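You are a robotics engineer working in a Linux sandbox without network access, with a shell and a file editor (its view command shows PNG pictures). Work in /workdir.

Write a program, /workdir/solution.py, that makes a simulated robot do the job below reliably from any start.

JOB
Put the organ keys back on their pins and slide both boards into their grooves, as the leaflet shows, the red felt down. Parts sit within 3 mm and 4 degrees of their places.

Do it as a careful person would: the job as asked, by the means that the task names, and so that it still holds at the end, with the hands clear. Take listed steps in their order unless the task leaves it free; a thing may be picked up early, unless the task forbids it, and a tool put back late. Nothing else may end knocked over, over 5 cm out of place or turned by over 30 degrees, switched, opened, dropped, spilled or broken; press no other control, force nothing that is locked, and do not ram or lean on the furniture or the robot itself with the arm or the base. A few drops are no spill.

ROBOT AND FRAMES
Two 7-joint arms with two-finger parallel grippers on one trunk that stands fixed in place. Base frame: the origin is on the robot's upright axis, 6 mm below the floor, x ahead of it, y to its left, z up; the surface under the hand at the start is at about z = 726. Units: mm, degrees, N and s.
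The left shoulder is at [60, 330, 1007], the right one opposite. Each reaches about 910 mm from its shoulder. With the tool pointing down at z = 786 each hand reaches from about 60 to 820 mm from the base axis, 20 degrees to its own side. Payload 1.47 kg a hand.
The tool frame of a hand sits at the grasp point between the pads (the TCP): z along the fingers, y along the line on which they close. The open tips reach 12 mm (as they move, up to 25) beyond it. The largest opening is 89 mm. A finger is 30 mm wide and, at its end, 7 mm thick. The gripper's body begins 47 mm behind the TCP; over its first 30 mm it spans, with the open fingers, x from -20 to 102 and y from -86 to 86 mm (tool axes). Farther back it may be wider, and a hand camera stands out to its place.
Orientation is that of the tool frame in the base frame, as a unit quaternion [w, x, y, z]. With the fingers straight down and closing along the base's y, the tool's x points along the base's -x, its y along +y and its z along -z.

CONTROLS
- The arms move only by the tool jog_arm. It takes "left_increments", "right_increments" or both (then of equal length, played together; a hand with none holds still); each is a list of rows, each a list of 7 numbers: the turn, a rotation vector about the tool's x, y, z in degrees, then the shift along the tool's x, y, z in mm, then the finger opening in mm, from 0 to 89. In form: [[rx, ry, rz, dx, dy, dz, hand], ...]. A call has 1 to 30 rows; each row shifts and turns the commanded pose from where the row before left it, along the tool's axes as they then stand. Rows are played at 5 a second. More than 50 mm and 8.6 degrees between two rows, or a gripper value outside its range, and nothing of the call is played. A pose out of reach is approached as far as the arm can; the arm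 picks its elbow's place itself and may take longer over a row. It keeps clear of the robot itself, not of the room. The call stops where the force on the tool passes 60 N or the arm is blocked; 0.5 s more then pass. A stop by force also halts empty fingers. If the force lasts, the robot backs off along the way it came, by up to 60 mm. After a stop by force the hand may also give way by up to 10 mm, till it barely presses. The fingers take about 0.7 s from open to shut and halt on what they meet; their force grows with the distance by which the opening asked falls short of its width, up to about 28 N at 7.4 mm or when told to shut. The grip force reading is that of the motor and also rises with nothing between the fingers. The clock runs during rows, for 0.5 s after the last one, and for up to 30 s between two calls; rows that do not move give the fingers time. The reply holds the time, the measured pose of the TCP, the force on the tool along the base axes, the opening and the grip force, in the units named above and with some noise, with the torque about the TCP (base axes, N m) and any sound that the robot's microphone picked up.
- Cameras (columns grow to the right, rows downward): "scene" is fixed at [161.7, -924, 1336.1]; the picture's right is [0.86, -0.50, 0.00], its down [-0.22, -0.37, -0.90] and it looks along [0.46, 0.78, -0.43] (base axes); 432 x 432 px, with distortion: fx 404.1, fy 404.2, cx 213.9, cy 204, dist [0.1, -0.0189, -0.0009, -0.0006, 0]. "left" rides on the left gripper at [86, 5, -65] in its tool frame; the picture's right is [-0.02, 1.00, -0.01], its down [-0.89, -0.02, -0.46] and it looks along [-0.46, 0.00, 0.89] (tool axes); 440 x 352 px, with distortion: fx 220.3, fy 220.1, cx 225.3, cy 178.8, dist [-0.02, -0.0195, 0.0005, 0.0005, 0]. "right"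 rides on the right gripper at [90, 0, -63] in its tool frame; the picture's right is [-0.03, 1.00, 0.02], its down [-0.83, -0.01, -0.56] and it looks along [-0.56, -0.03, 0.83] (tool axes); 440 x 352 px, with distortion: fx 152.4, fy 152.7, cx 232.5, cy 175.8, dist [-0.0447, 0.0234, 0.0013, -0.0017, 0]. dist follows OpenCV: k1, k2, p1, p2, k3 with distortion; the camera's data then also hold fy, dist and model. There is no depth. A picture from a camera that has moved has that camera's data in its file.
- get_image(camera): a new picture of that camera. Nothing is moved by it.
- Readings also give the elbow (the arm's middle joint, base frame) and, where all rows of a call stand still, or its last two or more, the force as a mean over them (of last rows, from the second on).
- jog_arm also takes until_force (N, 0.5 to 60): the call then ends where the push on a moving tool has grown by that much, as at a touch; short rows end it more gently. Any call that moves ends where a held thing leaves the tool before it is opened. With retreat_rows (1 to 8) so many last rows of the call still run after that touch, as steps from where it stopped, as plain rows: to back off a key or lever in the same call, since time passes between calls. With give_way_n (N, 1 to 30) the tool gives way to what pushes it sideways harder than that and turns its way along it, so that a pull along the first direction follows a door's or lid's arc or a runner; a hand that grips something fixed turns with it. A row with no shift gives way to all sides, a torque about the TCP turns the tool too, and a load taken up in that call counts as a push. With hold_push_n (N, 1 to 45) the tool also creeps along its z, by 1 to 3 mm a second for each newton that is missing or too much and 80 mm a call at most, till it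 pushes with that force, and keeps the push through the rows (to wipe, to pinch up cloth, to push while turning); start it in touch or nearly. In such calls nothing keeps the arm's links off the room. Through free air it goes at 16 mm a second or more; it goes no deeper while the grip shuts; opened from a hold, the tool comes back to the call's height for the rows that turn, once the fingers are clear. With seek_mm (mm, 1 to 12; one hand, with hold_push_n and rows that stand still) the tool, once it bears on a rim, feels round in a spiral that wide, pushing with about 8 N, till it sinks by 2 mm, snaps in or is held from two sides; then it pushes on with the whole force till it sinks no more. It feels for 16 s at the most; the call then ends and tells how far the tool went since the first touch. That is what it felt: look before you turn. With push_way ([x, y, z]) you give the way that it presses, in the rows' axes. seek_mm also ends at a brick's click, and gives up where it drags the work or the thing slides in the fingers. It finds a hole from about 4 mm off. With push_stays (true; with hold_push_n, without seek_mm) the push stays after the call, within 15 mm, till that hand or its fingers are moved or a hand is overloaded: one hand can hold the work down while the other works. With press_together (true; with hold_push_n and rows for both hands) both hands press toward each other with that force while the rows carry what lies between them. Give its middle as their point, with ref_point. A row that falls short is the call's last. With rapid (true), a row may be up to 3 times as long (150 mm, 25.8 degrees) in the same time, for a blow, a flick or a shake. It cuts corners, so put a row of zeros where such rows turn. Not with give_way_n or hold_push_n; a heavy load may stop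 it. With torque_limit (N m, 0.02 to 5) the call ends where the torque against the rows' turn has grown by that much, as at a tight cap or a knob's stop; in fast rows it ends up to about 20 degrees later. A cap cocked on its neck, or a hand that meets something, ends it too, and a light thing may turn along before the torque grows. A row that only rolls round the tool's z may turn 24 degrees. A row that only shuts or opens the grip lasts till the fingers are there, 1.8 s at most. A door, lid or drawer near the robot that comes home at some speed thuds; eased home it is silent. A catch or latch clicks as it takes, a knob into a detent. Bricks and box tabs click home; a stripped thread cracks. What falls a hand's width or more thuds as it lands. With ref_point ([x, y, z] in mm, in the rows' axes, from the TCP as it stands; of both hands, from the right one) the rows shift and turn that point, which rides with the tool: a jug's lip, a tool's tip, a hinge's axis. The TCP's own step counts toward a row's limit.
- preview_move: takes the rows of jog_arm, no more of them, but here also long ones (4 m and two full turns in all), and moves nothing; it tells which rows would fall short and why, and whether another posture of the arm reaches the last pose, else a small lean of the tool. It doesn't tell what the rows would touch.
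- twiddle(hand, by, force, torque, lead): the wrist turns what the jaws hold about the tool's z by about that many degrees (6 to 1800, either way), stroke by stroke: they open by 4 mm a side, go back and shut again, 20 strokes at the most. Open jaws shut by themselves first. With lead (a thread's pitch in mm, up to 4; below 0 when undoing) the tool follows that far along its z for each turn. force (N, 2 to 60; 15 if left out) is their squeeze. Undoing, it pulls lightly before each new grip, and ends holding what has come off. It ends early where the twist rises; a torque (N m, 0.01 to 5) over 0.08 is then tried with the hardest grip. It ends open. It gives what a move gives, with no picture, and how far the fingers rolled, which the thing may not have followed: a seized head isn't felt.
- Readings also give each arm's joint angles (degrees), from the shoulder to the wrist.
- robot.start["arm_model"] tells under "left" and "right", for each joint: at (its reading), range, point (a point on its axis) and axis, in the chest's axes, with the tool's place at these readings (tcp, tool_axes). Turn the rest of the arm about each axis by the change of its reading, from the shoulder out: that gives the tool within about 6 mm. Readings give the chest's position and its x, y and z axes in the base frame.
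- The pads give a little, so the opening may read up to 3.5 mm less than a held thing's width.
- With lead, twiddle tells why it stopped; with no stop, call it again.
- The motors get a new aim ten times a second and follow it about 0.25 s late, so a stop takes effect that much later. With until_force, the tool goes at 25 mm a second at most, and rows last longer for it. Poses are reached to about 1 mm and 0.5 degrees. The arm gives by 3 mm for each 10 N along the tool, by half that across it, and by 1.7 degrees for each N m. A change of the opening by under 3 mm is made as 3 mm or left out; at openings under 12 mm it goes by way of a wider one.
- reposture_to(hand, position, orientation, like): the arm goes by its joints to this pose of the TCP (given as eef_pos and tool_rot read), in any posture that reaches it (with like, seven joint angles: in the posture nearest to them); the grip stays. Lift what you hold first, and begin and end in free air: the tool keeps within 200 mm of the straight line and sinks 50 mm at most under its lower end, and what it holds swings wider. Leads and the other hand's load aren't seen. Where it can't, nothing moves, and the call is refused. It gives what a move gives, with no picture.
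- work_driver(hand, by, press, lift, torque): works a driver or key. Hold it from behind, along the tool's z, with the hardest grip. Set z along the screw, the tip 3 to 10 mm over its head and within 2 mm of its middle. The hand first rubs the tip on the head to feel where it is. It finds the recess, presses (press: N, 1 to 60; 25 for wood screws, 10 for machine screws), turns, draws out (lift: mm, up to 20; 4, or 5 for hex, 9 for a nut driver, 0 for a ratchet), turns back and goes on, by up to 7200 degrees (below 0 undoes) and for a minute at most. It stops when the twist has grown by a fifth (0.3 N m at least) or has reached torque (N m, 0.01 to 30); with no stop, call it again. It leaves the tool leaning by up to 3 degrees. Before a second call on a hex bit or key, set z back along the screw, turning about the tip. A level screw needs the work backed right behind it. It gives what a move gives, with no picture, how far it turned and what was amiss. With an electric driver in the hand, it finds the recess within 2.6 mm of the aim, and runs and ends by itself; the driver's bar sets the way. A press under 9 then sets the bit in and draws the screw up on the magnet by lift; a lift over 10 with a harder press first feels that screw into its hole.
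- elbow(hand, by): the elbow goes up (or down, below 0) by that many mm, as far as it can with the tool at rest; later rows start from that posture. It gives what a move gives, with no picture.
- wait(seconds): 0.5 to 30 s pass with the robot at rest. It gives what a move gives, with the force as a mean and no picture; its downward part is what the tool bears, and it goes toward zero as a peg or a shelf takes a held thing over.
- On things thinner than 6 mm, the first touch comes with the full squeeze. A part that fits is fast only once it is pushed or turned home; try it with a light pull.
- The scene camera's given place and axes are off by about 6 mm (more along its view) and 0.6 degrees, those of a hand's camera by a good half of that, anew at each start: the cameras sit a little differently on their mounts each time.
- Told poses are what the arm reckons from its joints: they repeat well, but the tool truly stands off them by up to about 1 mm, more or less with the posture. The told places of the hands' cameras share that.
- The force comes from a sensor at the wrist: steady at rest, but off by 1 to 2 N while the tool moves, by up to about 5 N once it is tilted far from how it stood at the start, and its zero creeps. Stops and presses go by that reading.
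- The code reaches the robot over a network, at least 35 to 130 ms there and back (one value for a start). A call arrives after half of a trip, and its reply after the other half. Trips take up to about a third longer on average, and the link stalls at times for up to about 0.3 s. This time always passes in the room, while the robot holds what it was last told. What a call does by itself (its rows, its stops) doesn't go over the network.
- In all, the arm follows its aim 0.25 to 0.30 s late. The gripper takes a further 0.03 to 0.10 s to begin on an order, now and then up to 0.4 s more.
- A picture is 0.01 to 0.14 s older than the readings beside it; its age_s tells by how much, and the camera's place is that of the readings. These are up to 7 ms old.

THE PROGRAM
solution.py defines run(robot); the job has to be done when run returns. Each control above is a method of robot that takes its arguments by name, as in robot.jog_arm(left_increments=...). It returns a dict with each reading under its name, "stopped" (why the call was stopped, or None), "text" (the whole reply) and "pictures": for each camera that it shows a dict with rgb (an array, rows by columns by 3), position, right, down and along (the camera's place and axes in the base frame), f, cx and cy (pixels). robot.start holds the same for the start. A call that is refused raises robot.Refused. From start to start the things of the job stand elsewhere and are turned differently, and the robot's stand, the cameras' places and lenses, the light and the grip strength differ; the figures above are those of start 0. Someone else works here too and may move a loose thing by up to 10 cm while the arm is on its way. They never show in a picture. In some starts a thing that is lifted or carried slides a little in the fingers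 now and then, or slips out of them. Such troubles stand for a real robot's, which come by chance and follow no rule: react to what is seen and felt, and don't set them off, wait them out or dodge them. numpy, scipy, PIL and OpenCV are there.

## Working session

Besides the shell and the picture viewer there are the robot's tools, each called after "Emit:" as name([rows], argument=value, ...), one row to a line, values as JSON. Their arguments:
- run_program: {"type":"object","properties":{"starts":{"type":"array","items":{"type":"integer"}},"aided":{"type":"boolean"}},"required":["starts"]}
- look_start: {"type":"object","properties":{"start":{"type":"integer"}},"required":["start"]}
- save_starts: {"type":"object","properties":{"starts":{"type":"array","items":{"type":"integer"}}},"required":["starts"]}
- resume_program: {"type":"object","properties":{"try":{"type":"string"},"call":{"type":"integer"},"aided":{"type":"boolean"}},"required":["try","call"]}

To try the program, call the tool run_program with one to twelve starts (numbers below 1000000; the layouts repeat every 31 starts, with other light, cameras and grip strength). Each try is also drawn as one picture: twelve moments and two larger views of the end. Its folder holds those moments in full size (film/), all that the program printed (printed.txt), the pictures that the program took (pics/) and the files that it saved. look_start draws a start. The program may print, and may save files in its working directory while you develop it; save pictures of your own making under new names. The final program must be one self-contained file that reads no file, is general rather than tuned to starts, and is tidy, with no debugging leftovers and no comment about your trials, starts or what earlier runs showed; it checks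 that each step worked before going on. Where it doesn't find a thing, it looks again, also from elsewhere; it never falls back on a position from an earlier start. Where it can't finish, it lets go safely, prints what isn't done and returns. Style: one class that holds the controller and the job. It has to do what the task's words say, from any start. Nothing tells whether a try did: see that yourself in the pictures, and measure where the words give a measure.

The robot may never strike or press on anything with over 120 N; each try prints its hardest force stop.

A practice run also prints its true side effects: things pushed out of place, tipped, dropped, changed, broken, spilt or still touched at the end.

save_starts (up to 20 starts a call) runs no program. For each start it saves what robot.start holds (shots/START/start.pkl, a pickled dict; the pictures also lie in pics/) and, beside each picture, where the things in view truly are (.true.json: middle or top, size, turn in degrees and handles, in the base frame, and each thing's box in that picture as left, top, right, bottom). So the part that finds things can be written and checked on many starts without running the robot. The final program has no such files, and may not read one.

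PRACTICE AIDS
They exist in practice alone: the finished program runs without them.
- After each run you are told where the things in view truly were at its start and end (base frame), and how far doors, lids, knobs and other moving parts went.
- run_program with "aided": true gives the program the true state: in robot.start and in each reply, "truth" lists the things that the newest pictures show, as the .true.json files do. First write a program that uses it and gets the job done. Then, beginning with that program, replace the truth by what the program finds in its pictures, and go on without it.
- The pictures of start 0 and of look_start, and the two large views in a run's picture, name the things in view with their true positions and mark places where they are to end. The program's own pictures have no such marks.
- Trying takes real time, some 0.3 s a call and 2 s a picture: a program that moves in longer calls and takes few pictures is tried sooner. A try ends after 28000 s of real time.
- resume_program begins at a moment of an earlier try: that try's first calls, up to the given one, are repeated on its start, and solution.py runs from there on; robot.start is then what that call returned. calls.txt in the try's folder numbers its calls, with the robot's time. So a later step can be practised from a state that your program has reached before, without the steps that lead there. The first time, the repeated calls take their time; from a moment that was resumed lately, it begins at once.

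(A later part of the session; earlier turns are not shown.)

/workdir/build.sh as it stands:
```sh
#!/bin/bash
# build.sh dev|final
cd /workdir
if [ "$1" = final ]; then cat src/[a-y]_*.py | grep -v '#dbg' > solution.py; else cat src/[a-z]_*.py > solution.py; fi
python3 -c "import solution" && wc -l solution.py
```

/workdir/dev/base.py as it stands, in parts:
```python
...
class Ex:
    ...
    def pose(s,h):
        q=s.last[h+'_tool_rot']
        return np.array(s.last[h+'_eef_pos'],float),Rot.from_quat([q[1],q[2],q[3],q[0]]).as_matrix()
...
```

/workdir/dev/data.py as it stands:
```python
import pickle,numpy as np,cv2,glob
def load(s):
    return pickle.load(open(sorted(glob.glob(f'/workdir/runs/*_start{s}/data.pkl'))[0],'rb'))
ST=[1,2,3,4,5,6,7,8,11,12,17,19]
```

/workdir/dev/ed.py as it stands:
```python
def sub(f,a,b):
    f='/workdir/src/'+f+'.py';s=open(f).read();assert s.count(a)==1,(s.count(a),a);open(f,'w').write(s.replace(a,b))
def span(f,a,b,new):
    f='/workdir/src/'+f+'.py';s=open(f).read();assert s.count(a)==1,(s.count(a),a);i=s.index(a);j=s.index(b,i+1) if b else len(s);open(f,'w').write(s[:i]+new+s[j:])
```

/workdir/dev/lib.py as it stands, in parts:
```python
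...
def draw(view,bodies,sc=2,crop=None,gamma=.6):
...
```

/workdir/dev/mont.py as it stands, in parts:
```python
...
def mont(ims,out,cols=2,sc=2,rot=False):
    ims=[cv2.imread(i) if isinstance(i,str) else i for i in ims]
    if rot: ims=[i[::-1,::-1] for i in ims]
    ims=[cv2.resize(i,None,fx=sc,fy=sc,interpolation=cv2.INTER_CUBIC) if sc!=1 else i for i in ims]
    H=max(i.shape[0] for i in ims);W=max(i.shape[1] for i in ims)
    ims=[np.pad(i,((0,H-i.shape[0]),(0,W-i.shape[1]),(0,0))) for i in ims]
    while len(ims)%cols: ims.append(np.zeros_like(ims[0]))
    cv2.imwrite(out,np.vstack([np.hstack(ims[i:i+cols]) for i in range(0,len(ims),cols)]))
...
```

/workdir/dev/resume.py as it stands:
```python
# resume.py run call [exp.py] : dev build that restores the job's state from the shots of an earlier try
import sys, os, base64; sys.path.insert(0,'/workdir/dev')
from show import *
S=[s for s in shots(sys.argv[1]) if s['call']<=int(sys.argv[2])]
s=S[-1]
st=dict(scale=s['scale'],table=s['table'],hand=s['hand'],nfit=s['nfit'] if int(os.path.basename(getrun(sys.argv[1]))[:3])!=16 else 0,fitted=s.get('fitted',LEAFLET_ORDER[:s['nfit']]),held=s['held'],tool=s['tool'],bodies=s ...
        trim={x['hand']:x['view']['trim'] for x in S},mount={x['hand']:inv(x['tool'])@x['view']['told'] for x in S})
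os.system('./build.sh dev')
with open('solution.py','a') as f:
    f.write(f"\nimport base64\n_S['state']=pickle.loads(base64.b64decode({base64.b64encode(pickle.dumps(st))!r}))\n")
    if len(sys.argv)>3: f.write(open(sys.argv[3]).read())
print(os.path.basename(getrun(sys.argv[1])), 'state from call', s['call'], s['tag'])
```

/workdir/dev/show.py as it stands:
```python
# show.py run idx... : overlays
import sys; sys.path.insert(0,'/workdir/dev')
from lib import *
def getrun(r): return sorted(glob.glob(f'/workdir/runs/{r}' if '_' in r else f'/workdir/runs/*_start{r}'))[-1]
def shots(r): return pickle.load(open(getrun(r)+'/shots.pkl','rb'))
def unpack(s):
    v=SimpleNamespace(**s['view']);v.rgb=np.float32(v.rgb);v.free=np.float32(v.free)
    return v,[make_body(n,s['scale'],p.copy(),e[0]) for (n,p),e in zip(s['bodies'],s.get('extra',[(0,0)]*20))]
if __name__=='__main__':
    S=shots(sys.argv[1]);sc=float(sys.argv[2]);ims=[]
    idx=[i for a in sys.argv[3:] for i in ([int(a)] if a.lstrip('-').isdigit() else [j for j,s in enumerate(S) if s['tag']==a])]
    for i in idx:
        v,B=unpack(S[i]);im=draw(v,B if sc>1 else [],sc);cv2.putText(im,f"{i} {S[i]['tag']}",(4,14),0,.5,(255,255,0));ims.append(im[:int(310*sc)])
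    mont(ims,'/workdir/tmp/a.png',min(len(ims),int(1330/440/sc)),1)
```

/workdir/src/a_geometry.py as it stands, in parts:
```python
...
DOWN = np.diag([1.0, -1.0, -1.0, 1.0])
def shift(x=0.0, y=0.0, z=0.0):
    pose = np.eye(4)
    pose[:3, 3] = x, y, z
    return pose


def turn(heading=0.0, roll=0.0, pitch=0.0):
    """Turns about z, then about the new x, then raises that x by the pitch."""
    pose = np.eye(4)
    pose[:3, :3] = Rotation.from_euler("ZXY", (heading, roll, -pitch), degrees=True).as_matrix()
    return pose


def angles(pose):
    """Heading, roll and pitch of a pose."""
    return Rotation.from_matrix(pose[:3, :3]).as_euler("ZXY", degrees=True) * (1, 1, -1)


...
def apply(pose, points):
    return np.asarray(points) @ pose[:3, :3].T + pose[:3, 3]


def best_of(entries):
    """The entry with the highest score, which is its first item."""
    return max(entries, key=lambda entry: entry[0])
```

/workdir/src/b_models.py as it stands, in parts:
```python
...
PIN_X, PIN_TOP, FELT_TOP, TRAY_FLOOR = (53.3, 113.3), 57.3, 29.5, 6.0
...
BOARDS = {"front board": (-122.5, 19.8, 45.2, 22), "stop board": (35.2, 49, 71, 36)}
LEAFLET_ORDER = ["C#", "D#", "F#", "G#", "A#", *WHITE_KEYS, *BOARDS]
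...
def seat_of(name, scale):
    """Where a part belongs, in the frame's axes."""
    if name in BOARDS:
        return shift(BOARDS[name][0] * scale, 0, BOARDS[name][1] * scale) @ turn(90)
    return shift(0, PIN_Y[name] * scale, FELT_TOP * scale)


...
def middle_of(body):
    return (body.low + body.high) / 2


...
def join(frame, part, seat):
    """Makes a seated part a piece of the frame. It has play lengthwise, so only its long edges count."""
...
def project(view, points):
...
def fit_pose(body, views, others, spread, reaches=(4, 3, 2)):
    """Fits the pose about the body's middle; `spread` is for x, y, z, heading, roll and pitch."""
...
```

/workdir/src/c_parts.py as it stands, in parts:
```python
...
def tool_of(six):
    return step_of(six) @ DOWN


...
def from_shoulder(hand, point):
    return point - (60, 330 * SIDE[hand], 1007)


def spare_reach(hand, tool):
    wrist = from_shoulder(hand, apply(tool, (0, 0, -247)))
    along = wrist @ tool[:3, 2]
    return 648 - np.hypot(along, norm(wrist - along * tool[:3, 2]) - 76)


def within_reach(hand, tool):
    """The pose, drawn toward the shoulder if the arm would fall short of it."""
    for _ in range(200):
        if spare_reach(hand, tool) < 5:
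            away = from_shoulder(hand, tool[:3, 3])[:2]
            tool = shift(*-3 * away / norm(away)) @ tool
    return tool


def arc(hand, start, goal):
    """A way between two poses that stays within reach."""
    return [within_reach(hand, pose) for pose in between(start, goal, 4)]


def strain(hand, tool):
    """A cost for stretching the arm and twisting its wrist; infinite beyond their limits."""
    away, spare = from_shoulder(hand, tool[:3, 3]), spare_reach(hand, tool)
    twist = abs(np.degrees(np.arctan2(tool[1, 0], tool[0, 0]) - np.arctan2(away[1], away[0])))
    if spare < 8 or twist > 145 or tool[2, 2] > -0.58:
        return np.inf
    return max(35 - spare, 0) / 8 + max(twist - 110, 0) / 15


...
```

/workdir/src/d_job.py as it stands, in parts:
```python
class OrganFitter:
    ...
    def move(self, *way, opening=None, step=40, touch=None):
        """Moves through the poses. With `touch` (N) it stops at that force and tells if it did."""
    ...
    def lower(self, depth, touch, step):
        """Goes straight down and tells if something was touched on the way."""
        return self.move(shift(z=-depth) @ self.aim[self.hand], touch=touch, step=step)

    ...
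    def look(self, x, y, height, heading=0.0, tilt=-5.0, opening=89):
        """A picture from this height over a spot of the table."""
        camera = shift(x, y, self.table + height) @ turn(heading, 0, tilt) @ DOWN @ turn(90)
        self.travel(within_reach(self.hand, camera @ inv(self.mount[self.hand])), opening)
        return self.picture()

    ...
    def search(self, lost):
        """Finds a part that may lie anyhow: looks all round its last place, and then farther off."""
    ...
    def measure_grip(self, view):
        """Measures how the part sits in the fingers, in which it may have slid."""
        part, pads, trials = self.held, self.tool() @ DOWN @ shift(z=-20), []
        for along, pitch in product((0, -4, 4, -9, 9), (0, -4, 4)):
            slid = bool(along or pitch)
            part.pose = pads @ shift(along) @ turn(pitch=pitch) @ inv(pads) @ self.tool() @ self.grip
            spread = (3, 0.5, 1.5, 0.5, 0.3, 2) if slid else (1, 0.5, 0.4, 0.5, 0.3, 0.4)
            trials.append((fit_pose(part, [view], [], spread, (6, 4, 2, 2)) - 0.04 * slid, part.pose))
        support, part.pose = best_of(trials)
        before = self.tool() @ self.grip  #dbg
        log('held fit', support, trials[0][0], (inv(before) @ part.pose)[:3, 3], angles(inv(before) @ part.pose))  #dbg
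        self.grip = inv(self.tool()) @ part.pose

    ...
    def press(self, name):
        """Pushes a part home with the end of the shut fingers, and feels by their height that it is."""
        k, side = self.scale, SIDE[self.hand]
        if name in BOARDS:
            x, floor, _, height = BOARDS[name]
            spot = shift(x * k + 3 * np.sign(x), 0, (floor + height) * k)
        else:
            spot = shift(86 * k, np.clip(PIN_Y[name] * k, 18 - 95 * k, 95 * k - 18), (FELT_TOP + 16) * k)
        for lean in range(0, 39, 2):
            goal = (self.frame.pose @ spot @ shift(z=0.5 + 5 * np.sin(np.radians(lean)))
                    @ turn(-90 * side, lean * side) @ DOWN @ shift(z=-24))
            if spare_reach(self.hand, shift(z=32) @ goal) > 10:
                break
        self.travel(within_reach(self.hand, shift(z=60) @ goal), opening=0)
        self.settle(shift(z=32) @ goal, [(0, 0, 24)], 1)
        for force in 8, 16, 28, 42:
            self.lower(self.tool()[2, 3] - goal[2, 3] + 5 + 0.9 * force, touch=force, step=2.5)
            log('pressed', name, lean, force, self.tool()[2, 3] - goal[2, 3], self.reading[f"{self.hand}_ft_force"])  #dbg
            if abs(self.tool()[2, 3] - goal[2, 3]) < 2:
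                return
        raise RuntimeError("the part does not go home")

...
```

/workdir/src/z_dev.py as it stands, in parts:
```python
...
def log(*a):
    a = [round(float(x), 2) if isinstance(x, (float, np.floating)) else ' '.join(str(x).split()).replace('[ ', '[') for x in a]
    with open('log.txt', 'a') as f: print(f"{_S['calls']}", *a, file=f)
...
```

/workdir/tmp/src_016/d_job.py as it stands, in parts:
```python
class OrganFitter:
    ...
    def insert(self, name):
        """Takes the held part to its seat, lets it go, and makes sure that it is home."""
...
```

View /workdir/tmp/a.png

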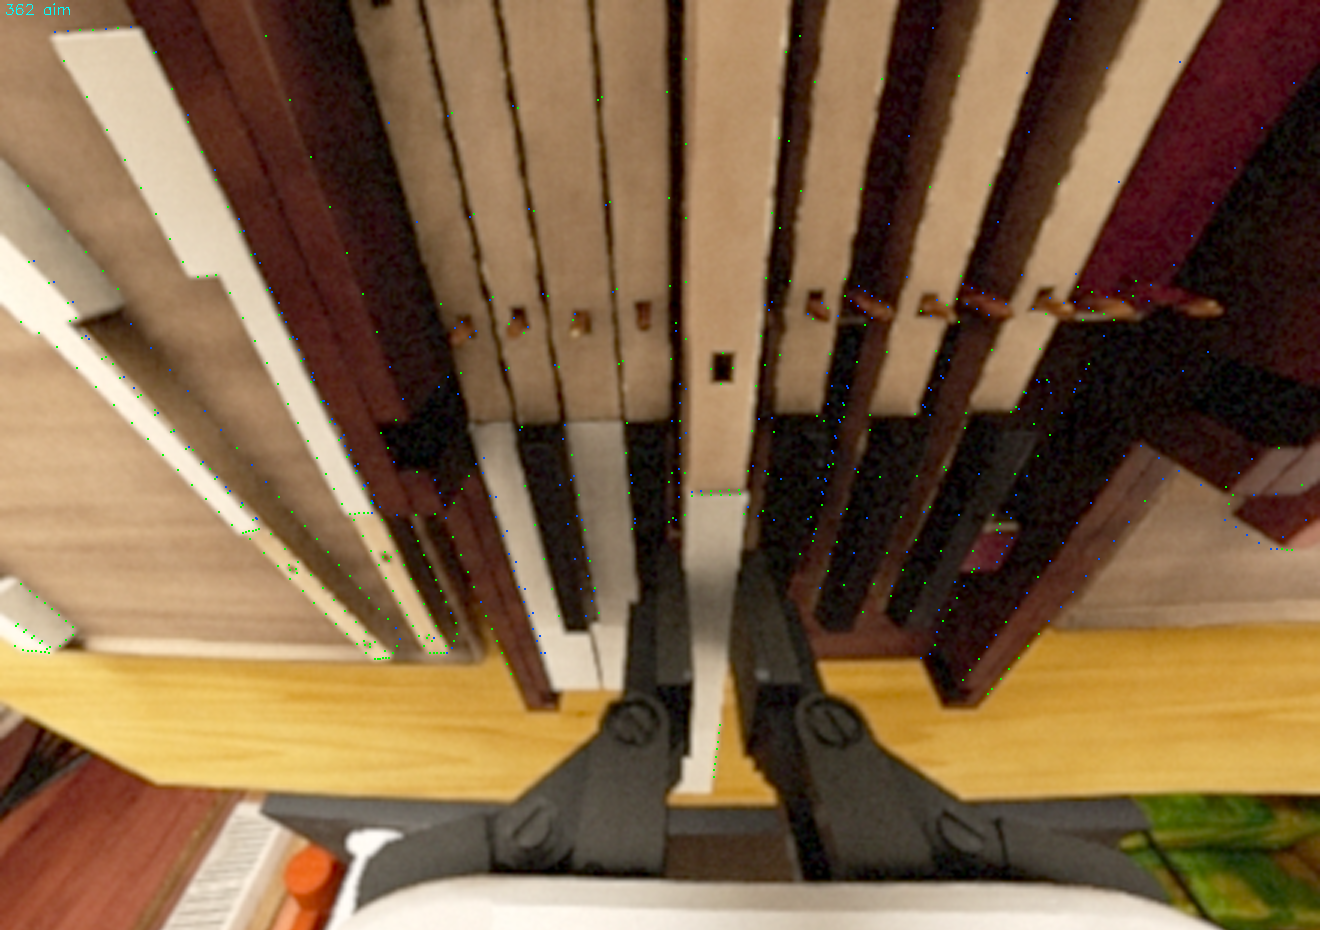

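```bash
cd /workdir && cat > dev/heldcheck.py <<'EOF'
import sys; sys.path.insert(0,'/workdir/dev')
from cases import *
def corners(b): return np.array([c for box in b.boxes for c in product(*box)])
def err(s,p):
    m=apply(p.pose,middle_of(p));t=min(s['truth'],key=lambda t:norm(m-t['centre']));z=apply(p.pose,corners(p))[:,2]
    fz=[x for x in s['truth'] if 'frame' in x['name']][0]['foot_top_z'][0]-s['table']
    return np.array(t['centre'])-m-(0,0,fz),np.ptp(t['foot_top_z'])-np.ptp(z),t['tilt']
if __name__=='__main__':
  for d in sorted(glob.glob('runs/'+sys.argv[1])):
    last=None;out=[];E=[]
    for s in shots(os.path.basename(d)):
        if s['tag']=='aim' and s['bodies'][-1][0] not in BOARDS:
            v,B=unpack(s);e,h,tilt=err(s,B[-1]);E.append([*e,h])
            if abs(e[2])>1.8 or abs(h)>3.5: out.append(f"{s['call']}{s['hand'][0]} {B[-1].name} dx{e[0]:.0f} dz{e[2]:.0f} dh{h:.0f} t{tilt}")
    print(d[-2:],len(E),np.median(E,0),'; '.join(out))
EOF
python3 dev/heldcheck.py '024_*'
```

```text
16 45 [-1.8   0.3  -1.02  2.34] 79r C# dx1 dz2 dh-0 t1; 221l A# dx-2 dz-3 dh5 t2; 223l A# dx-2 dz-3 dh7 t4; 258l C dx-1 dz-1 dh-5 t5; 291l D dx-2 dz-2 dh4 t2; 293l D dx-2 dz-2 dh2 t2; 319l B dx-3 dz-1 dh11 t4; 321l B dx-2 dz-2 dh12 t4; 325l B dx-2 dz-1 dh11 t4; 329l B dx-2 dz-1 dh10 t4; 336l B dx-2 dz-1 dh11 t4; 343l B dx-2 dz-2 dh11 t4; 348l B dx-2 dz-2 dh10 t4; 355l B dx-2 dz-1 dh12 t4; 362l B dx-3 dz-1 dh11 t4; 367l B dx-2 dz-1 dh10 t4; 411l E dx-2 dz-2 dh-0 t1; 417l E dx-2 dz-2 dh0 t1; 419l E dx-3 dz-2 dh12 t4; 426l E dx-2 dz-2 dh11 t4; 469l F dx0 dz0 dh-11 t1; 529l A dx-3 dz-2 dh4 t1; 531l A dx-2 dz-2 dh11 t4; 535l A dx-2 dz-1 dh11 t4; 539l A dx-2 dz-1 dh11 t4; 543l A dx-2 dz-2 dh10 t4; 549l A dx-2 dz-2 dh8 t4; 555l A dx-2 dz-1 dh7 t4
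17 12 [ 0.82 -0.18 -0.23  1.43] 
18 26 [-0.02  0.26  0.85  0.51] 93l D# dx-0 dz2 dh-0 t2; 129r F# dx1 dz3 dh-3 t1; 131r F# dx0 dz4 dh-3 t1; 237r A# dx0 dz2 dh0 t1; 406l C dx1 dz1 dh-13 t2
19 2 [ 0.48 -0.02  0.77  1.22] 
20 26 [ 0.14 -0.05  0.12  0.34] 
31 26 [-0.32 -0.34  0.06  0.69] 89r G# dx-0 dz-12 dh28 t9; 91r G# dx-0 dz-11 dh27 t10
32 18 [ 0.71  0.95  1.13 -0.37] 396l F dx0 dz3 dh-2 t1; 398l F dx0 dz2 dh-2 t1
33 26 [ 0.11 -0.36  0.35 -0.04] 493l G dx1 dz0 dh-5 t1
34 26 [-0.23  0.14  0.29  1.14] 113r C# dx0 dz0 dh4 t2; 182r A# dx-0 dz0 dh4 t1; 184r A# dx-0 dz1 dh4 t2; 219r D# dx-1 dz1 dh4 t2; 221r D# dx-1 dz0 dh4 t2
35 27 [ 0.23 -0.06  0.64  0.65] 481l D dx0 dz-1 dh-4 t2; 483l D dx0 dz-1 dh-4 t1; 575l G dx-1 dz0 dh10 t4; 609l A dx1 dz1 dh-13 t1
36 24 [ 0.14  0.33 -0.08  0.46] 
37 26 [ 0.88 -0.17  1.3   0.5 ] 90l G# dx1 dz2 dh1 t1; 92l G# dx1 dz2 dh0 t2; 369l F dx2 dz2 dh-5 t2; 371l F dx2 dz2 dh-6 t0; 392l G dx2 dz3 dh-15 t2; 425l A dx2 dz3 dh-6 t2
```

```bash
cd /workdir && cat > tmp/mkheld.py <<'EOF'
import sys,re; sys.path.insert(0,'/workdir/dev')
from heldcheck import *
OUT=[]
for d in sorted(glob.glob('runs/'+sys.argv[1])):
    grips=[(int(l.split()[0]),np.array(re.search(r'\[(.*)\]',l)[1].split(),float)) for l in open(d+'/log.txt',errors='ignore') if l.split()[1]=='grip']
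    seen=set()
    for s in shots(os.path.basename(d)):
        if s['tag']=='aim' and s['bodies'][-1][0] not in BOARDS:
            c,g=[x for x in grips if x[0]<s['call']][-1]
            if c in seen: continue
            seen.add(c);s['grip']=inv(tool_of(g));s['run']=d[5:8]+'_'+d[14:];OUT.append(s)
            v,B=unpack(s);p=B[-1];est=inv(s['tool']@s['grip'])@p.pose;p.pose=s['tool']@s['grip'];e,h,t=err(s,p)
            if abs(e[2])>2.5 or abs(h)>4.5 or abs(e[0])>2.5 or abs(angles(est)[2])>1.3: print(s['run'],s['call'],s['hand'][0],p.name,'true-nominal dx%.0f dz%.0f dh%.0f t%d'%(e[0],e[2],h,t),'| est %.1f %.1f p%.1f'%(est[0,3],est[2,3],angles(est)[2]))
pickle.dump(OUT,open('tmp/held.pkl','wb'));print(len(OUT))
EOF
python3 tmp/mkheld.py '02[34]_*'; ./m 024_start31 85 101 | cut -c1-130
```

```text
023_11 167 r C# true-nominal dx0 dz1 dh2 t2 | est -3.1 0.4 p3.0
023_11 572 l G# true-nominal dx0 dz-1 dh8 t4 | est -1.1 -0.6 p-2.6
023_12 195 r A# true-nominal dx13 dz0 dh1 t1 | est 11.3 -1.9 p-1.4
024_16 192 r D# true-nominal dx0 dz-1 dh7 t4 | est -0.3 -1.2 p-2.5
024_16 221 l A# true-nominal dx-1 dz-1 dh1 t2 | est 1.8 1.5 p2.0
024_16 256 l C true-nominal dx-0 dz0 dh0 t1 | est 2.2 0.7 p3.3
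024_16 313 l B true-nominal dx-1 dz-0 dh0 t1 | est 1.1 0.6 p2.9
024_16 469 l F true-nominal dx-1 dz0 dh1 t1 | est -1.3 0.5 p-3.0
024_16 529 l A true-nominal dx-1 dz-0 dh2 t1 | est 2.5 1.1 p2.6
024_18 91 l D# true-nominal dx-0 dz-2 dh11 t4 | est -1.1 -2.1 p-2.8
024_18 406 l C true-nominal dx0 dz0 dh0 t2 | est -0.7 -0.5 p-3.0
024_31 89 r G# true-nominal dx-0 dz-8 dh25 t9 | est 0.2 3.0 p0.9
024_32 163 r C# true-nominal dx0 dz-4 dh13 t6 | est -1.1 -1.8 p-3.9
024_34 77 r G# true-nominal dx-2 dz-3 dh11 t5 | est -1.0 -1.3 p-2.7
024_35 481 l D true-nominal dx0 dz-2 dh2 t2 | est -0.0 -0.9 p-1.5
024_37 369 l F true-nominal dx-0 dz1 dh0 t2 | est -1.9 -1.1 p-1.3
195
85 mv r [371 2 759 -75 0 0] err [0 0 0 0 0 0] w 17 F[0 0 0]
86 mv r [372 2 759 -75 0 0 ] err [0 0 0 0 0 0 ] w 12 F[0 0 0]
86 grip 12.4 12.47 [-9.05 -0. 33.33 -0. 0. 0.05]
87 mv r [372 2 779 -75 0 0 ] err [0 0 0 0 0 0 ] w 12 F[0 0 0]
88 mv r [623 35 846 -11 0 -1] err [0 0 0 0 0 0] w 12 F[0 0 0]
89 held fit 0.4 0.34 [0.2 0.05 2.98] [-0.31 0.01 0.94]
89 frame fit 0.48 [0.46 0.16] 0.18
90 mv r [623 35 824 -10 0 -2] err [1 0 0 0 0 0] w 12 F[3 -1 0]
91 held fit 0.43 0.43 [-0.3 -0.17 0.04] [-0.35 0.01 -0. ]
91 frame fit 0.5 [-0.28 -0.11] 0.08
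92 mv r [623 35 818 -10 0 -2] err [1 0 0 0 0 0] w 12 F[3 -1 0]
93 mv r [623 35 818 -10 0 -2] err [1 0 0 0 0 0 ] w 12 F[3 -2 0]
94 mv r [623 35 818 -10 0 -2] err [0 -1 0 0 0 0 ] w 12 F[4 -2 0]
95 mv r [623 35 818 -10 0 -2] err [0 0 0 0 0 0 ] w 12 F[4 -3 0]
96 mv r [623 35 818 -10 0 -2] err [0 0 0 0 0 0] w 12 F[4 -2 0]
97 mv r [623 35 791 -10 0 -2] err [0 1 17 0 0 0] w 12 F[2 -1 0] TOUCH
97 insert C# at [-0.91 0.72 22.86] [-0.21 -0.36 -1.72]
98 mv r [622 36 808 -10 0 -2] err [-2 1 0 0 0 0] w 17 F[0 0 0]
99 mv r [621 37 844 -10 0 -2] err [-1 0 0 0 0 0] w 17 F[0 0 0]
100 mv r [579 -34 850 -11 1 19] err [0 0 0 0 0 0] w 0 F[0 0 0]
101 seating C# 0.8 [3.67 1.14]
101 frame fit 0.53 [-1.17 0.38] 0.11
```

```bash
cd /workdir && cat > tmp/g.py <<'EOF'
import sys,os; os.environ['OMP_NUM_THREADS']='1';os.environ['OPENBLAS_NUM_THREADS']='1'; sys.path.insert(0,'/workdir/dev')
from heldcheck import *
cv2.setNumThreads(1)
from multiprocessing import Pool
H=pickle.load(open('tmp/held.pkl','rb'))
hyp=[(0,0)]+[(0,p) for p in (-12,-9,-6,-3,3,6,9)]+[(a,0) for a in (-16,-12,-8,-4,4,8,12,16)]
def one(i):
    s=H[i];v,B=unpack(s);p=B[-1];pads=s['tool']@DOWN@shift(z=-20);R=[]
    p.pose=s['tool']@s['grip'];e0=err(s,p)
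    for a,t in hyp:
        p.pose=pads@shift(a)@turn(pitch=t)@inv(pads)@s['tool']@s['grip']
        sup=fit_pose(p,[v],[],(1.5,.5,.6,.5,.3,.5),(6,4,2,2));e=err(s,p);R.append((sup,e[0][0],e[0][2],e[1]))
    return s['run'],s['call'],s['hand'][0],p.name,v.focal[0],e0,np.array(R)
with Pool(2) as P: O=P.map(one,range(len(H)))
pickle.dump(O,open('tmp/heldres.pkl','wb'))
for r,c,h,n,f,e0,R in sorted(O,key=lambda o:-(o[-1][:,0].max()-o[-1][0,0]))[:26]:
    b=R[:,0].argmax();print(r,c,h,n,int(f),'nominal err dx%.0f dz%.0f dh%.0f'%(e0[0][0],e0[0][2],e0[1]),'s0 %.2f best %+.2f'%(R[0,0],R[b,0]-R[0,0]),hyp[b],np.int32(R[b,1:].round()))
EOF
time python3 tmp/g.py
```

```text
023_12 195 r A# 183 nominal err dx13 dz0 dh1 s0 0.35 best +0.23 (12, 0) [0 1 1]
024_34 77 r G# 170 nominal err dx-2 dz-3 dh11 s0 0.42 best +0.23 (0, -3) [-1 -1  3]
024_18 91 l D# 159 nominal err dx-0 dz-2 dh11 s0 0.32 best +0.21 (0, -6) [ 0  2 -9]
023_11 572 l G# 183 nominal err dx0 dz-1 dh8 s0 0.40 best +0.21 (0, -3) [1 1 0]
024_31 89 r G# 172 nominal err dx-0 dz-8 dh25 s0 0.40 best +0.20 (0, -9) [-1 -1 -4]
024_32 163 r C# 156 nominal err dx0 dz-4 dh13 s0 0.38 best +0.18 (0, -6) [ 1  0 -5]
024_35 481 l D 156 nominal err dx0 dz-2 dh2 s0 0.42 best +0.10 (0, -3) [  0  -1 -10]
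024_16 313 l B 153 nominal err dx-1 dz-0 dh0 s0 0.54 best +0.10 (0, 3) [-2 -1  0]
024_16 192 r D# 161 nominal err dx0 dz-1 dh7 s0 0.49 best +0.06 (0, -3) [ 0  1 -1]
023_13 114 r C# 156 nominal err dx-0 dz0 dh-0 s0 0.50 best +0.05 (-4, 0) [0 1 1]
024_16 256 l C 153 nominal err dx-0 dz0 dh0 s0 0.40 best +0.05 (0, 3) [-2 -1 -1]
024_18 406 l C 159 nominal err dx0 dz0 dh0 s0 0.51 best +0.05 (0, -3) [  1   1 -12]
023_14 65 r D# 176 nominal err dx-0 dz1 dh0 s0 0.54 best +0.04 (-4, 0) [1 1 1]
023_14 134 r C# 176 nominal err dx-1 dz-0 dh0 s0 0.51 best +0.04 (-4, 0) [0 1 1]
024_37 369 l F 165 nominal err dx-0 dz1 dh0 s0 0.44 best +0.04 (0, -6) [  3   2 -23]
024_16 411 l E 153 nominal err dx-1 dz-2 dh-0 s0 0.54 best +0.03 (0, 3) [-3 -3  0]
023_12 255 l C# 139 nominal err dx0 dz0 dh-1 s0 0.55 best +0.03 (-4, 0) [1 1 0]
023_15 211 r C# 162 nominal err dx-2 dz0 dh1 s0 0.56 best +0.03 (-4, 0) [-2  1  2]
024_18 275 r C# 219 nominal err dx-0 dz0 dh-0 s0 0.46 best +0.03 (4, 0) [-2  1  1]
023_14 99 r F# 176 nominal err dx-1 dz0 dh0 s0 0.54 best +0.03 (-4, 0) [0 1 1]
024_16 469 l F 153 nominal err dx-1 dz0 dh1 s0 0.42 best +0.02 (0, 9) [ -5  -2 -22]
024_16 529 l A 153 nominal err dx-1 dz-0 dh2 s0 0.44 best +0.02 (0, 3) [-3 -1  3]
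024_16 291 l D 153 nominal err dx0 dz0 dh1 s0 0.51 best +0.02 (0, 3) [-2 -1  3]
023_10 153 l A# 163 nominal err dx0 dz1 dh0 s0 0.60 best +0.02 (-4, 0) [0 1 2]
023_15 921 l G 160 nominal err dx0 dz0 dh-1 s0 0.55 best +0.02 (0, -3) [  1   1 -14]
024_36 396 l C 195 nominal err dx1 dz-0 dh0 s0 0.49 best +0.02 (0, -3) [  2   0 -12]
real	0m19.324s
user	0m37.450s
sys	0m0.178s
```

```bash
cd /workdir && sed -i 's/^hyp=.*/hyp=[(0,0)]+list(product(range(-16,17,4),range(-12,10,3)))/; s/\[:26\]/[:11]/' tmp/g.py && python3 tmp/g.py; cat > tmp/g2.py <<'EOF'
import sys,re; sys.path.insert(0,'/workdir/dev')
from lib import *
R=[]
for f in glob.glob('runs/024_*/log.txt'):
    for l in open(f,errors='ignore'):
        if ' mv ' in l:
            g=re.findall(r'\[([^]]*)\]',l);h='left' if l.split()[2]=='l' else 'right'
            six=np.array(g[0].split(),float)+np.array(g[1].split(),float);q=np.array(g[4].split(),float);t=tool_of(six)
            R.append((spare_reach(h,t),norm(from_shoulder(h,apply(t,(0,0,-247)))),q[3],'short' in l))
R=np.array(R)
for c in 0,1:
  for lo in (range(360,660,30) if c==0 else range(60,360,30)):
    m=(R[:,c]>=lo)&(R[:,c]<lo+30)
    if m.any(): print(lo,m.sum(),int(R[m,2].min()),int(R[m,2].max()),int(R[m,3].sum()),end=' | ')
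  print()
EOF
python3 tmp/g2.py
```

```text
024_34 77 r G# 170 nominal err dx-2 dz-3 dh11 s0 0.42 best +0.24 (-4, -3) [-1  0  3]
023_12 195 r A# 183 nominal err dx13 dz0 dh1 s0 0.35 best +0.23 (12, 0) [0 1 1]
024_18 91 l D# 159 nominal err dx-0 dz-2 dh11 s0 0.32 best +0.21 (4, -3) [-3  0  2]
023_11 572 l G# 183 nominal err dx0 dz-1 dh8 s0 0.40 best +0.21 (-4, -3) [ 1  2 -1]
024_31 89 r G# 172 nominal err dx-0 dz-8 dh25 s0 0.40 best +0.20 (0, -9) [-1 -1 -4]
024_32 163 r C# 156 nominal err dx0 dz-4 dh13 s0 0.38 best +0.18 (0, -6) [ 1  0 -5]
024_35 481 l D 156 nominal err dx0 dz-2 dh2 s0 0.42 best +0.10 (0, -3) [  0  -1 -10]
024_16 313 l B 153 nominal err dx-1 dz-0 dh0 s0 0.54 best +0.10 (0, 3) [-2 -1  0]
024_16 192 r D# 161 nominal err dx0 dz-1 dh7 s0 0.49 best +0.07 (-4, -3) [ 1  2 -1]
024_16 469 l F 153 nominal err dx-1 dz0 dh1 s0 0.42 best +0.06 (4, 9) [ -5  -2 -23]
023_13 114 r C# 156 nominal err dx-0 dz0 dh-0 s0 0.50 best +0.05 (-4, 0) [0 1 1]
360 38 144 155 0 | 390 68 148 162 0 | 420 30 156 166 0 | 450 36 160 173 2 | 480 23 170 177 0 | 510 87 173 181 11 | 540 73 180 181 45 | 
150 73 179 181 44 | 180 91 173 181 12 | 210 19 170 177 0 | 240 27 163 173 2 | 270 34 158 166 0 | 300 68 149 162 0 | 330 39 144 155 0 | 
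```

```bash
cd /workdir && for d in runs/024*; do echo -n "${d:9}: "; grep -a "pressed" $d/log.txt | sed 's/ board//' | awk '{if($3=="C"||$3=="C'"'"'"||$5>8||$6>1.3||$6<-1.3) printf "%s/%s:%s ",$3,$5,$6}'; echo; done; ./m 024_start37 470 520 | grep -A12 "seating C'" | cut -c1-130
```

```text
start16: C/8:1.36 D/8:1.46 E/8:1.35 F/8:1.52 C'/8:-0.73 stop/8:-1.53 
start17: C/8:21.36 C/16:0.56 
start18: C/8:0.32 C'/8:21.6 C'/16:18.1 C'/28:0.4 
start19: 
start20: C/8:0.18 C'/8:0.05 
start31: C/8:20.5 C/16:15.6 C/28:0.3 C'/8:0.27 
start32: C/8:-0.16 
start33: C/8:20.72 C/16:0.62 F/8:4.1 F/16:4.1 F/28:0.6 C'/8:19.42 C'/16:-0.18 
start34: C/8:-0.33 C'/8:0.89 
start35: C/8:0.4 C'/8:20.17 C'/16:20.17 C'/28:7.07 C'/42:0.17 
start36: C/8:0.33 
start37: C/8:19.31 C/16:16.01 C/28:-0.69 C'/8:20.4 C'/16:19.7 C'/28:19.2 C'/42:0.7 
513 seating C' 1.17 [25.26 19.71]
513 frame fit 0.46 [0.26 0.06] 0.05
514 mv r [792 -84 849 86 -16 0] err [0 0 0 0 0 0] w 0 F[0 0 0]
515 mv r [792 -84 821 86 -16 0] err [0 0 0 0 0 0] w 0 F[0 0 0]
516 mv r [791 -84 777 86 -15 0] err [0 0 32 0 0 0] w 0 F[0 0 0] TOUCH
516 pressed C' 16 8 20.4 [-0.8, 0.2, 0.9]
517 mv r [792 -84 769 86 -15 0] err [0 0 39 0 0 0] w 0 F[0 0 0] TOUCH
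517 pressed C' 16 16 19.7 [-0.6, 0.2, 0.3]
518 mv r [792 -83 759 86 -16 0] err [0 0 49 0 0 0] w 0 F[-1 0 1] TOUCH
518 pressed C' 16 28 19.2 [-1.1, -0.3, 1.7]
519 mv r [792 -84 746 86 -16 0] err [0 0 43 0 0 0] w 0 F[-2 0 4] TOUCH
519 pressed C' 16 42 0.7 [-2.7, -0.5, 4.1]
519 plan front board right untouched 0 -> seat cost 0.9 room 3.5 [0. 7.5 180. 0. 0. ] 16.57
```

```bash
cd /workdir && cat > tmp/g.py <<'EOF'
import sys,re; sys.path.insert(0,'/workdir/dev')
from heldcheck import *
for d in sorted(glob.glob('runs/'+sys.argv[1])):
    L=[l for l in open(d+'/log.txt',errors='ignore')]
    for s in shots(os.path.basename(d)):
        if s['tag']!='after': continue
        n=LEAFLET_ORDER[len(s['fitted'])]
        if n in BOARDS: continue
        v,B=unpack(s);p=B[-1];k=s['scale'];m=apply(p.pose,middle_of(p));t=min(s['truth'],key=lambda t:norm((m-t['centre'])[:2]))
        F=[x for x in s['truth'] if 'frame' in x['name']][0];z0=F['foot_top_z'][0]+FELT_TOP*k
        lo,hi=t['foot_top_z'][0]-z0,t['foot_top_z'][1]-z0-p.high[2]
        P=[l.split()[4] for l in L if l.split()[1:3]==['pressed',n]]
        if n in("C","C'") or hi>3:
            ins=[l for l in L if l.split()[1:3]==['insert',n]][-1];rel=inv(B[0].pose@seat_of(n,k))@p.pose
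            print(d[7:8]+d[14:],n,s['hand'][0],'P',P[-1:],'true rise %.0f..%.0f'%(lo,hi),'ins',ins.split(' at ')[1].strip(),'| seen y%.1f yaw%.1f p%.1f'%(rel[1,3],angles(rel)[0],angles(rel)[2]))
EOF
python3 tmp/g.py '02[34]_*' | sort -k2,2
```

```text
310 C l P ['8'] true rise 19..26 ins [0. -0.01 21.63] [0.21 -0.21 -1.23] | seen y0.1 yaw-0.0 p-3.0Traceback (most recent call last):
  File "/workdir/tmp/g.py", line 14, in <module>
    ins=[l for l in L if l.split()[1:3]==['insert',n]][-1];rel=inv(B[0].pose@seat_of(n,k))@p.pose
        ~~~~~~~~~~~~~~~~~~~~~~~~~~~~~~~~~~~~~~~~~~~~~~^^^^
IndexError: list index out of range
```

```bash
cd /workdir && sed -i "s/ins=\[l for l in L if l.split()\[1:3\]==\['insert',n\]\]\[-1\]/ins=([' at -']+[l for l in L if l.split()[1:3]==['insert',n]])[-1]/" tmp/g.py && python3 tmp/g.py '02[34]_*' | sort -k2,2 | sed "s/true rise//; s/[]['\"]//g"
```

```text
310 C l P 8  19..26 ins 0. -0.01 21.63 0.21 -0.21 -1.23 | seen y0.1 yaw-0.0 p-3.0
312 C l P 16  21..26 ins -0.75 0.02 21.16 0.15 -0.11 -1.32 | seen y0.0 yaw0.0 p-1.0
313 C r P 8  0..1 ins -0.52 -0.22 21.54 0.08 0.01 -1.54 | seen y-0.0 yaw-0.0 p0.1
314 C r P 8  0..1 ins -0.69 0.48 17.97 -0.17 -0.12 -1.92 | seen y0.0 yaw0.0 p-0.1
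315 C r P 8  1..2 ins -0.7 0.16 20.63 0.02 -0.21 -1.33 | seen y-0.0 yaw-0.0 p-1.0
416 C l P 8  19..22 ins -0.02 -0.2 21.22 0.24 -0. -0.89 | seen y0.1 yaw-0.0 p-0.0
417 C r P 16  21..27 ins -0.41 0.66 24.05 0.05 0.19 -1.29 | seen y0.1 yaw0.0 p-2.0
418 C l P 8  1..1 ins -0.44 0.33 21.26 -0.24 0.24 -1.53 | seen y-0.1 yaw0.0 p0.0
420 C l P 8  0..1 ins -1.07 0.14 20.89 -0.06 -0.03 -1.39 | seen y0.0 yaw-0.0 p-0.4
431 C l P 28  20..25 ins -0.35 0.09 22.78 0.15 0.2 -1.54 | seen y0.2 yaw-0.0 p-1.8
432 C l P 8  1..2 ins -0.54 -0.14 19.43 0.07 -0.13 -1.7  | seen y0.1 yaw-0.0 p-0.9
433 C l P 16  20..25 ins 0.07 0.1 21.96 -0.02 0.07 -1.23 | seen y0.2 yaw0.0 p-1.8
434 C l P 8  1..1 ins -1.11 0.02 19.55 0.15 0.12 -1.36 | seen y0.0 yaw0.0 p-0.6
435 C l P 8  1..2 ins -0.99 0.17 20.11 0.1 -0.05 -1.86 | seen y0.1 yaw0.0 p-0.1
436 C r P 8  0..0 ins -0.86 0.14 20.52 -0.03 -0.1 -1.46 | seen y0.0 yaw0.0 p-0.0
437 C l P 28  20..27 ins -0.26 0.59 22.09 -0.12 0.22 -1.82 | seen y0.1 yaw-0.0 p-2.1
38 C# r P   18..73 ins 0.42 0.36 25.34 -0.11 0.15 -1.33 | seen y-0.0 yaw-0.0 p-0.1
310 C r P 8  2..16 ins - | seen y0.1 yaw0.0 p3.2
313 C r P 8  20..28 ins -0.6 -0.09 23.41 -0.13 0.18 -1.38 | seen y0.0 yaw0.1 p-1.4
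315 C r P 8  20..28 ins -0.33 -0.26 23.02 -0.1 -0.21 -1.34 | seen y-0.1 yaw0.1 p-2.0
416 C r P 8  20..24 ins 0.18 -0.43 21.15 -0.05 -0.12 -1.22 | seen y-0.1 yaw-0.0 p-1.8
418 C r P 28  21..28 ins -0.3 -0.37 24.25 0.15 -0.25 -1.59 | seen y-0.2 yaw-0.0 p-2.4
420 C r P 8  10..13 ins -0.11 0.11 13.28 -0.31 0.23 -1.02 | seen y0.1 yaw0.0 p-0.6
431 C r P 8  20..25 ins -0.06 -0.16 22.43 0.07 0.24 -1.12 | seen y-0.2 yaw-0.0 p-2.4
433 C r P 16  19..25 ins -0.7 -0.13 21.84 -0.33 0.41 -1.31 | seen y0.0 yaw0.0 p-1.2
434 C r P 8  9..12 ins -0.56 -0.36 11.9  0.02 -0.12 -1.33 | seen y0.2 yaw-0.0 p-0.4
435 C r P 42  20..26 ins -0.42 0.12 22.24 -0.18 0.09 -1.23 | seen y-0.0 yaw-0.0 p-1.6
437 C r P 42  20..27 ins -0.65 0.25 22.67 -0.22 -0.11 -1.41 | seen y-0.0 yaw0.0 p-1.4
315 F l P 8  8..22 ins -0.73 -0.01 20.06 0.03 -0.11 -1.77 | seen y-0.1 yaw0.0 p-3.7
432 F l P 8  0..22 ins -0.82 0.14 17.9  0.06 0.01 -1.22 | seen y-0.1 yaw0.0 p-5.8
433 F l P 28  0..23 ins -0.51 0.15 19.4  -0.01 -0.18 -1.48 | seen y-0.2 yaw0.0 p-5.4
```

```bash
cd /workdir && cat > tmp/ed1.py <<'EOF'
import sys; sys.path.insert(0,'/workdir/dev')
from ed import *
span('d_job','        for along, pitch in product((0, -4, 4','        support, part.pose = best_of(trials)','''        for along, pitch in product(range(-16, 17, 4), range(-12, 10, 3)):
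            part.pose = pads @ shift(along) @ turn(pitch=pitch) @ inv(pads) @ self.tool() @ self.grip
            support = fit_pose(part, [view], [], (1.2, 0.5, 0.5, 0.5, 0.3, 0.45), (6, 4, 2, 2))
            trials.append((support - 0.13 * bool(along or pitch), part.pose))
''')
sub('d_job',"log('held fit', support, trials[0][0],","log('held fit', support, trials[36][0],")
span('c_parts','def within_reach(','def arc(','''def within_reach(hand, tool):
    """The pose, shifted toward the shoulder or away from it if the arm could not stretch or fold so far."""
    for _ in range(200):
        spare, away = spare_reach(hand, tool), from_shoulder(hand, tool[:3, 3])[:2]
        if 5 <= spare <= 430:
            break
        tool = shift(*np.sign(spare - 5) * 3 * away / norm(away)) @ tool
    return tool


''')
sub('c_parts','    if spare < 8 or twist > 145','    if not 8 < spare < 420 or twist > 145')
sub('d_job','for force in 8, 16, 28, 42:','for force in 8, 16, 28, 42, 54:')
EOF
python3 tmp/ed1.py
cat > tmp/exp.py <<'EOF'
def exp(job):
    fwd = -job.frame.pose[:3, 0]
    job.opening[job.hand] = 0
    for i in range(3):
        job.lower(30, touch=8, step=2.5)
        job.move(shift(z=-3.5) @ job.aim[job.hand], step=1)
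        job.move(shift(*3.5 * fwd) @ job.aim[job.hand], step=1)
        print(job.tool()[:3, 3], job.reading[job.hand + '_ft_force'])
        job.lower(30, touch=8, step=2.5)
        print(job.tool()[:3, 3])
    job.move(shift(z=60) @ job.aim[job.hand])
    seat = job.seat("C'")
    job.look(*apply(seat, (90, 15, 0))[:2], 190, angles(seat)[0], 0)
    job.look(*apply(seat, (-60, 15, 0))[:2], 190, angles(seat)[0], -10)
EOF
python3 dev/resume.py 024_start37 515 tmp/exp.py
```

```text
1356 solution.py
024_start37 state from call 513 after
```

Emit:
resume_program(try="024_start37", call=515, aided=true)

```text
start 37: the program ran to its end; ended at 1059 s after 3 calls; force stops 0; side effects: octave top is still touched; picture: runs/025_start37/film.png
truly, at the start (base frame, mm): key frame middle [720.0, -7.0, 756.0], turned -93.0 degrees; white organ key middle [722.0, 363.0, 735.0], turned -94.0 degrees; black organ key middle [782.0, -300.0, 740.0], turned 178.0 degrees; white organ key middle [715.0, 280.0, 735.0], turned 82.0 degrees; black organ key middle [654.0, -224.0, 740.0], turned 78.0 degrees; white organ key middle [634.0, -395.0, 735.0], turned 88.0 degrees; white organ key middle [702.0, 165.0, 735.0], turned 79.0 degrees; black organ key middle [859.0, 282.0, 740.0], turned 173.0 degrees; white organ key middle [736.0, 400.0, 735.0], turned -99.0 degrees; black organ key middle [663.0, -305.0, 740.0], turned 86.0 degrees; white organ key middle [711.0, 211.0, 735.0], turned 75.0 degrees; black organ key middle [648.0, -340.0, 740.0], turned 85.0 degrees; white organ key middle [716.0, 316.0, 735.0], turned 82.0 degrees; white organ key middle [637.0, -443.0, 735.0], turned 87.0 degrees; low front board middle [670.0, -187.0, 737.0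], turned -4.0 degrees; felted stop board middle [635.0, -264.0, 743.0], turned -4.0 degrees
truly, at the end (base frame, mm): key frame middle [720.0, -7.0, 756.0], turned -93.0 degrees; white organ key middle [732.0, 73.0, 758.0], turned -93.0 degrees; black organ key middle [752.0, -31.0, 763.0], turned -93.0 degrees; white organ key middle [730.0, 49.0, 758.0], turned -93.0 degrees; black organ key middle [753.0, -5.0, 763.0], turned -93.0 degrees; white organ key middle [724.0, -63.0, 758.0], turned -93.0 degrees; white organ key middle [729.0, 4.0, 758.0], turned -93.0 degrees; black organ key middle [750.0, -57.0, 763.0], turned -94.0 degrees; white organ key middle [727.0, -18.0, 758.0], turned -93.0 degrees; black organ key middle [757.0, 63.0, 763.0], turned -93.0 degrees; white organ key middle [725.0, -41.0, 758.0], turned -93.0 degrees; black organ key middle [755.0, 34.0, 763.0], turned -93.0 degrees; white organ key middle [728.0, 27.0, 758.0], turned -93.0 degrees; white organ key middle [722.0, -86.0, 780.0], turned -93.0 degrees; low front board middle [670.0, -187.0, 737.0], turned -4.0 degrees; felted stop board middle [635.0, -264.0, 743.0], turned -4.0 degrees
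EXC
```

```bash
cd /workdir && tail -c 700 runs/025_start37/log.txt
```

```text
raceback (most recent call last): File "solution.py", line 1353, in run try: exp(job) if 'exp' in globals() else job.run() ~~~^^^^^ File "solution.py", line 1364, in exp job.lower(30, touch=8, step=2.5) ~~~~~~~~~^^^^^^^^^^^^^^^^^^^^^^^ File "solution.py", line 763, in lower return self.move(shift(z=-depth) @ self.aim[self.hand], touch=touch, step=step) ~~~~~~~~~^^^^^^^^^^^^^^^^^^^^^^^^^^^^^^^^^^^^^^^^^^^^^^^^^^^^^^^^^^^^^^^ File "solution.py", line 716, in move reason = self.jog(*way, step=step, touch=touch) File "solution.py", line 709, in jog raise RuntimeError("the part slipped out of the fingers") RuntimeError: the part slipped out of the fingers
1 END clock 1058.6 real 1086.57 cpu 0.96
```

```bash
cd /workdir && sed -i 's/^    fwd = /    job.held = None\n    fwd = /' tmp/exp.py && python3 dev/resume.py 024_start37 515 tmp/exp.py
```

```text
1356 solution.py
024_start37 state from call 513 after
```

Emit:
resume_program(try="024_start37", call=515, aided=true)

```text
start 37: the program ran to its end; ended at 1088 s after 20 calls; force stops 0; side effects: none; picture: runs/026_start37/film.png
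truly, at the start (base frame, mm): key frame middle [720.0, -7.0, 756.0], turned -93.0 degrees; white organ key middle [722.0, 363.0, 735.0], turned -94.0 degrees; black organ key middle [782.0, -300.0, 740.0], turned 178.0 degrees; white organ key middle [715.0, 280.0, 735.0], turned 82.0 degrees; black organ key middle [654.0, -224.0, 740.0], turned 78.0 degrees; white organ key middle [634.0, -395.0, 735.0], turned 88.0 degrees; white organ key middle [702.0, 165.0, 735.0], turned 79.0 degrees; black organ key middle [859.0, 282.0, 740.0], turned 173.0 degrees; white organ key middle [736.0, 400.0, 735.0], turned -99.0 degrees; black organ key middle [663.0, -305.0, 740.0], turned 86.0 degrees; white organ key middle [711.0, 211.0, 735.0], turned 75.0 degrees; black organ key middle [648.0, -340.0, 740.0], turned 85.0 degrees; white organ key middle [716.0, 316.0, 735.0], turned 82.0 degrees; white organ key middle [637.0, -443.0, 735.0], turned 87.0 degrees; low front board middle [670.0, -187.0, 737.0], turned -4.0 degrees; felted stop board middle [635.0, -264.0, 743.0], turned -4.0 degrees
truly, at the end (base frame, mm): key frame middle [720.0, -7.0, 756.0], turned -93.0 degrees; white organ key middle [732.0, 73.0, 758.0], turned -93.0 degrees; black organ key middle [752.0, -31.0, 763.0], turned -93.0 degrees; white organ key middle [730.0, 50.0, 758.0], turned -93.0 degrees; black organ key middle [753.0, -5.0, 763.0], turned -93.0 degrees; white organ key middle [724.0, -63.0, 758.0], turned -93.0 degrees; white organ key middle [729.0, 4.0, 758.0], turned -93.0 degrees; black organ key middle [750.0, -57.0, 763.0], turned -94.0 degrees; white organ key middle [727.0, -18.0, 758.0], turned -93.0 degrees; black organ key middle [757.0, 63.0, 763.0], turned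 -93.0 degrees; white organ key middle [725.0, -41.0, 758.0], turned -93.0 degrees; black organ key middle [755.0, 34.0, 763.0], turned -93.0 degrees; white organ key middle [728.0, 27.0, 758.0], turned -93.0 degrees; white organ key middle [722.0, -86.0, 780.0], turned -93.0 degrees; low front board middle [670.0, -187.0, 737.0], turned -4.0 degrees; felted stop board middle [635.0, -264.0, 743.0], turned -4.0 degrees
[790.5 -84.2 809.7] [1.9, 0.1, 4.6]
[789.4 -83.7 809.5]
[787.4 -84.1 809.7] [2.1, 0.1, 4.8]
[786.4 -84.4 809.9]
[783.9 -83.9 809.8] [1.6, 0.4, 4.2]
[782.6 -83.8 809.9]
```

```bash
cd /workdir && cat > tmp/g.py <<'EOF'
import sys; sys.path.insert(0,'/workdir/dev')
from show import *
S=shots('026_start37');ims=[]
for s,x in zip(S,(90,-80)):
    v,B=unpack(s);c=np.int32(project(v,apply(B[0].pose@seat_of("C'",s['scale']),(x,0,38))))
    im=draw(v,[],5);ims.append(im[max(5*c[1]-330,0):,5*c[0]-260:5*c[0]+260][:660])
mont(ims,'tmp/a.png',2,1)
EOF
python3 tmp/g.py
```

```text
(no output)
```

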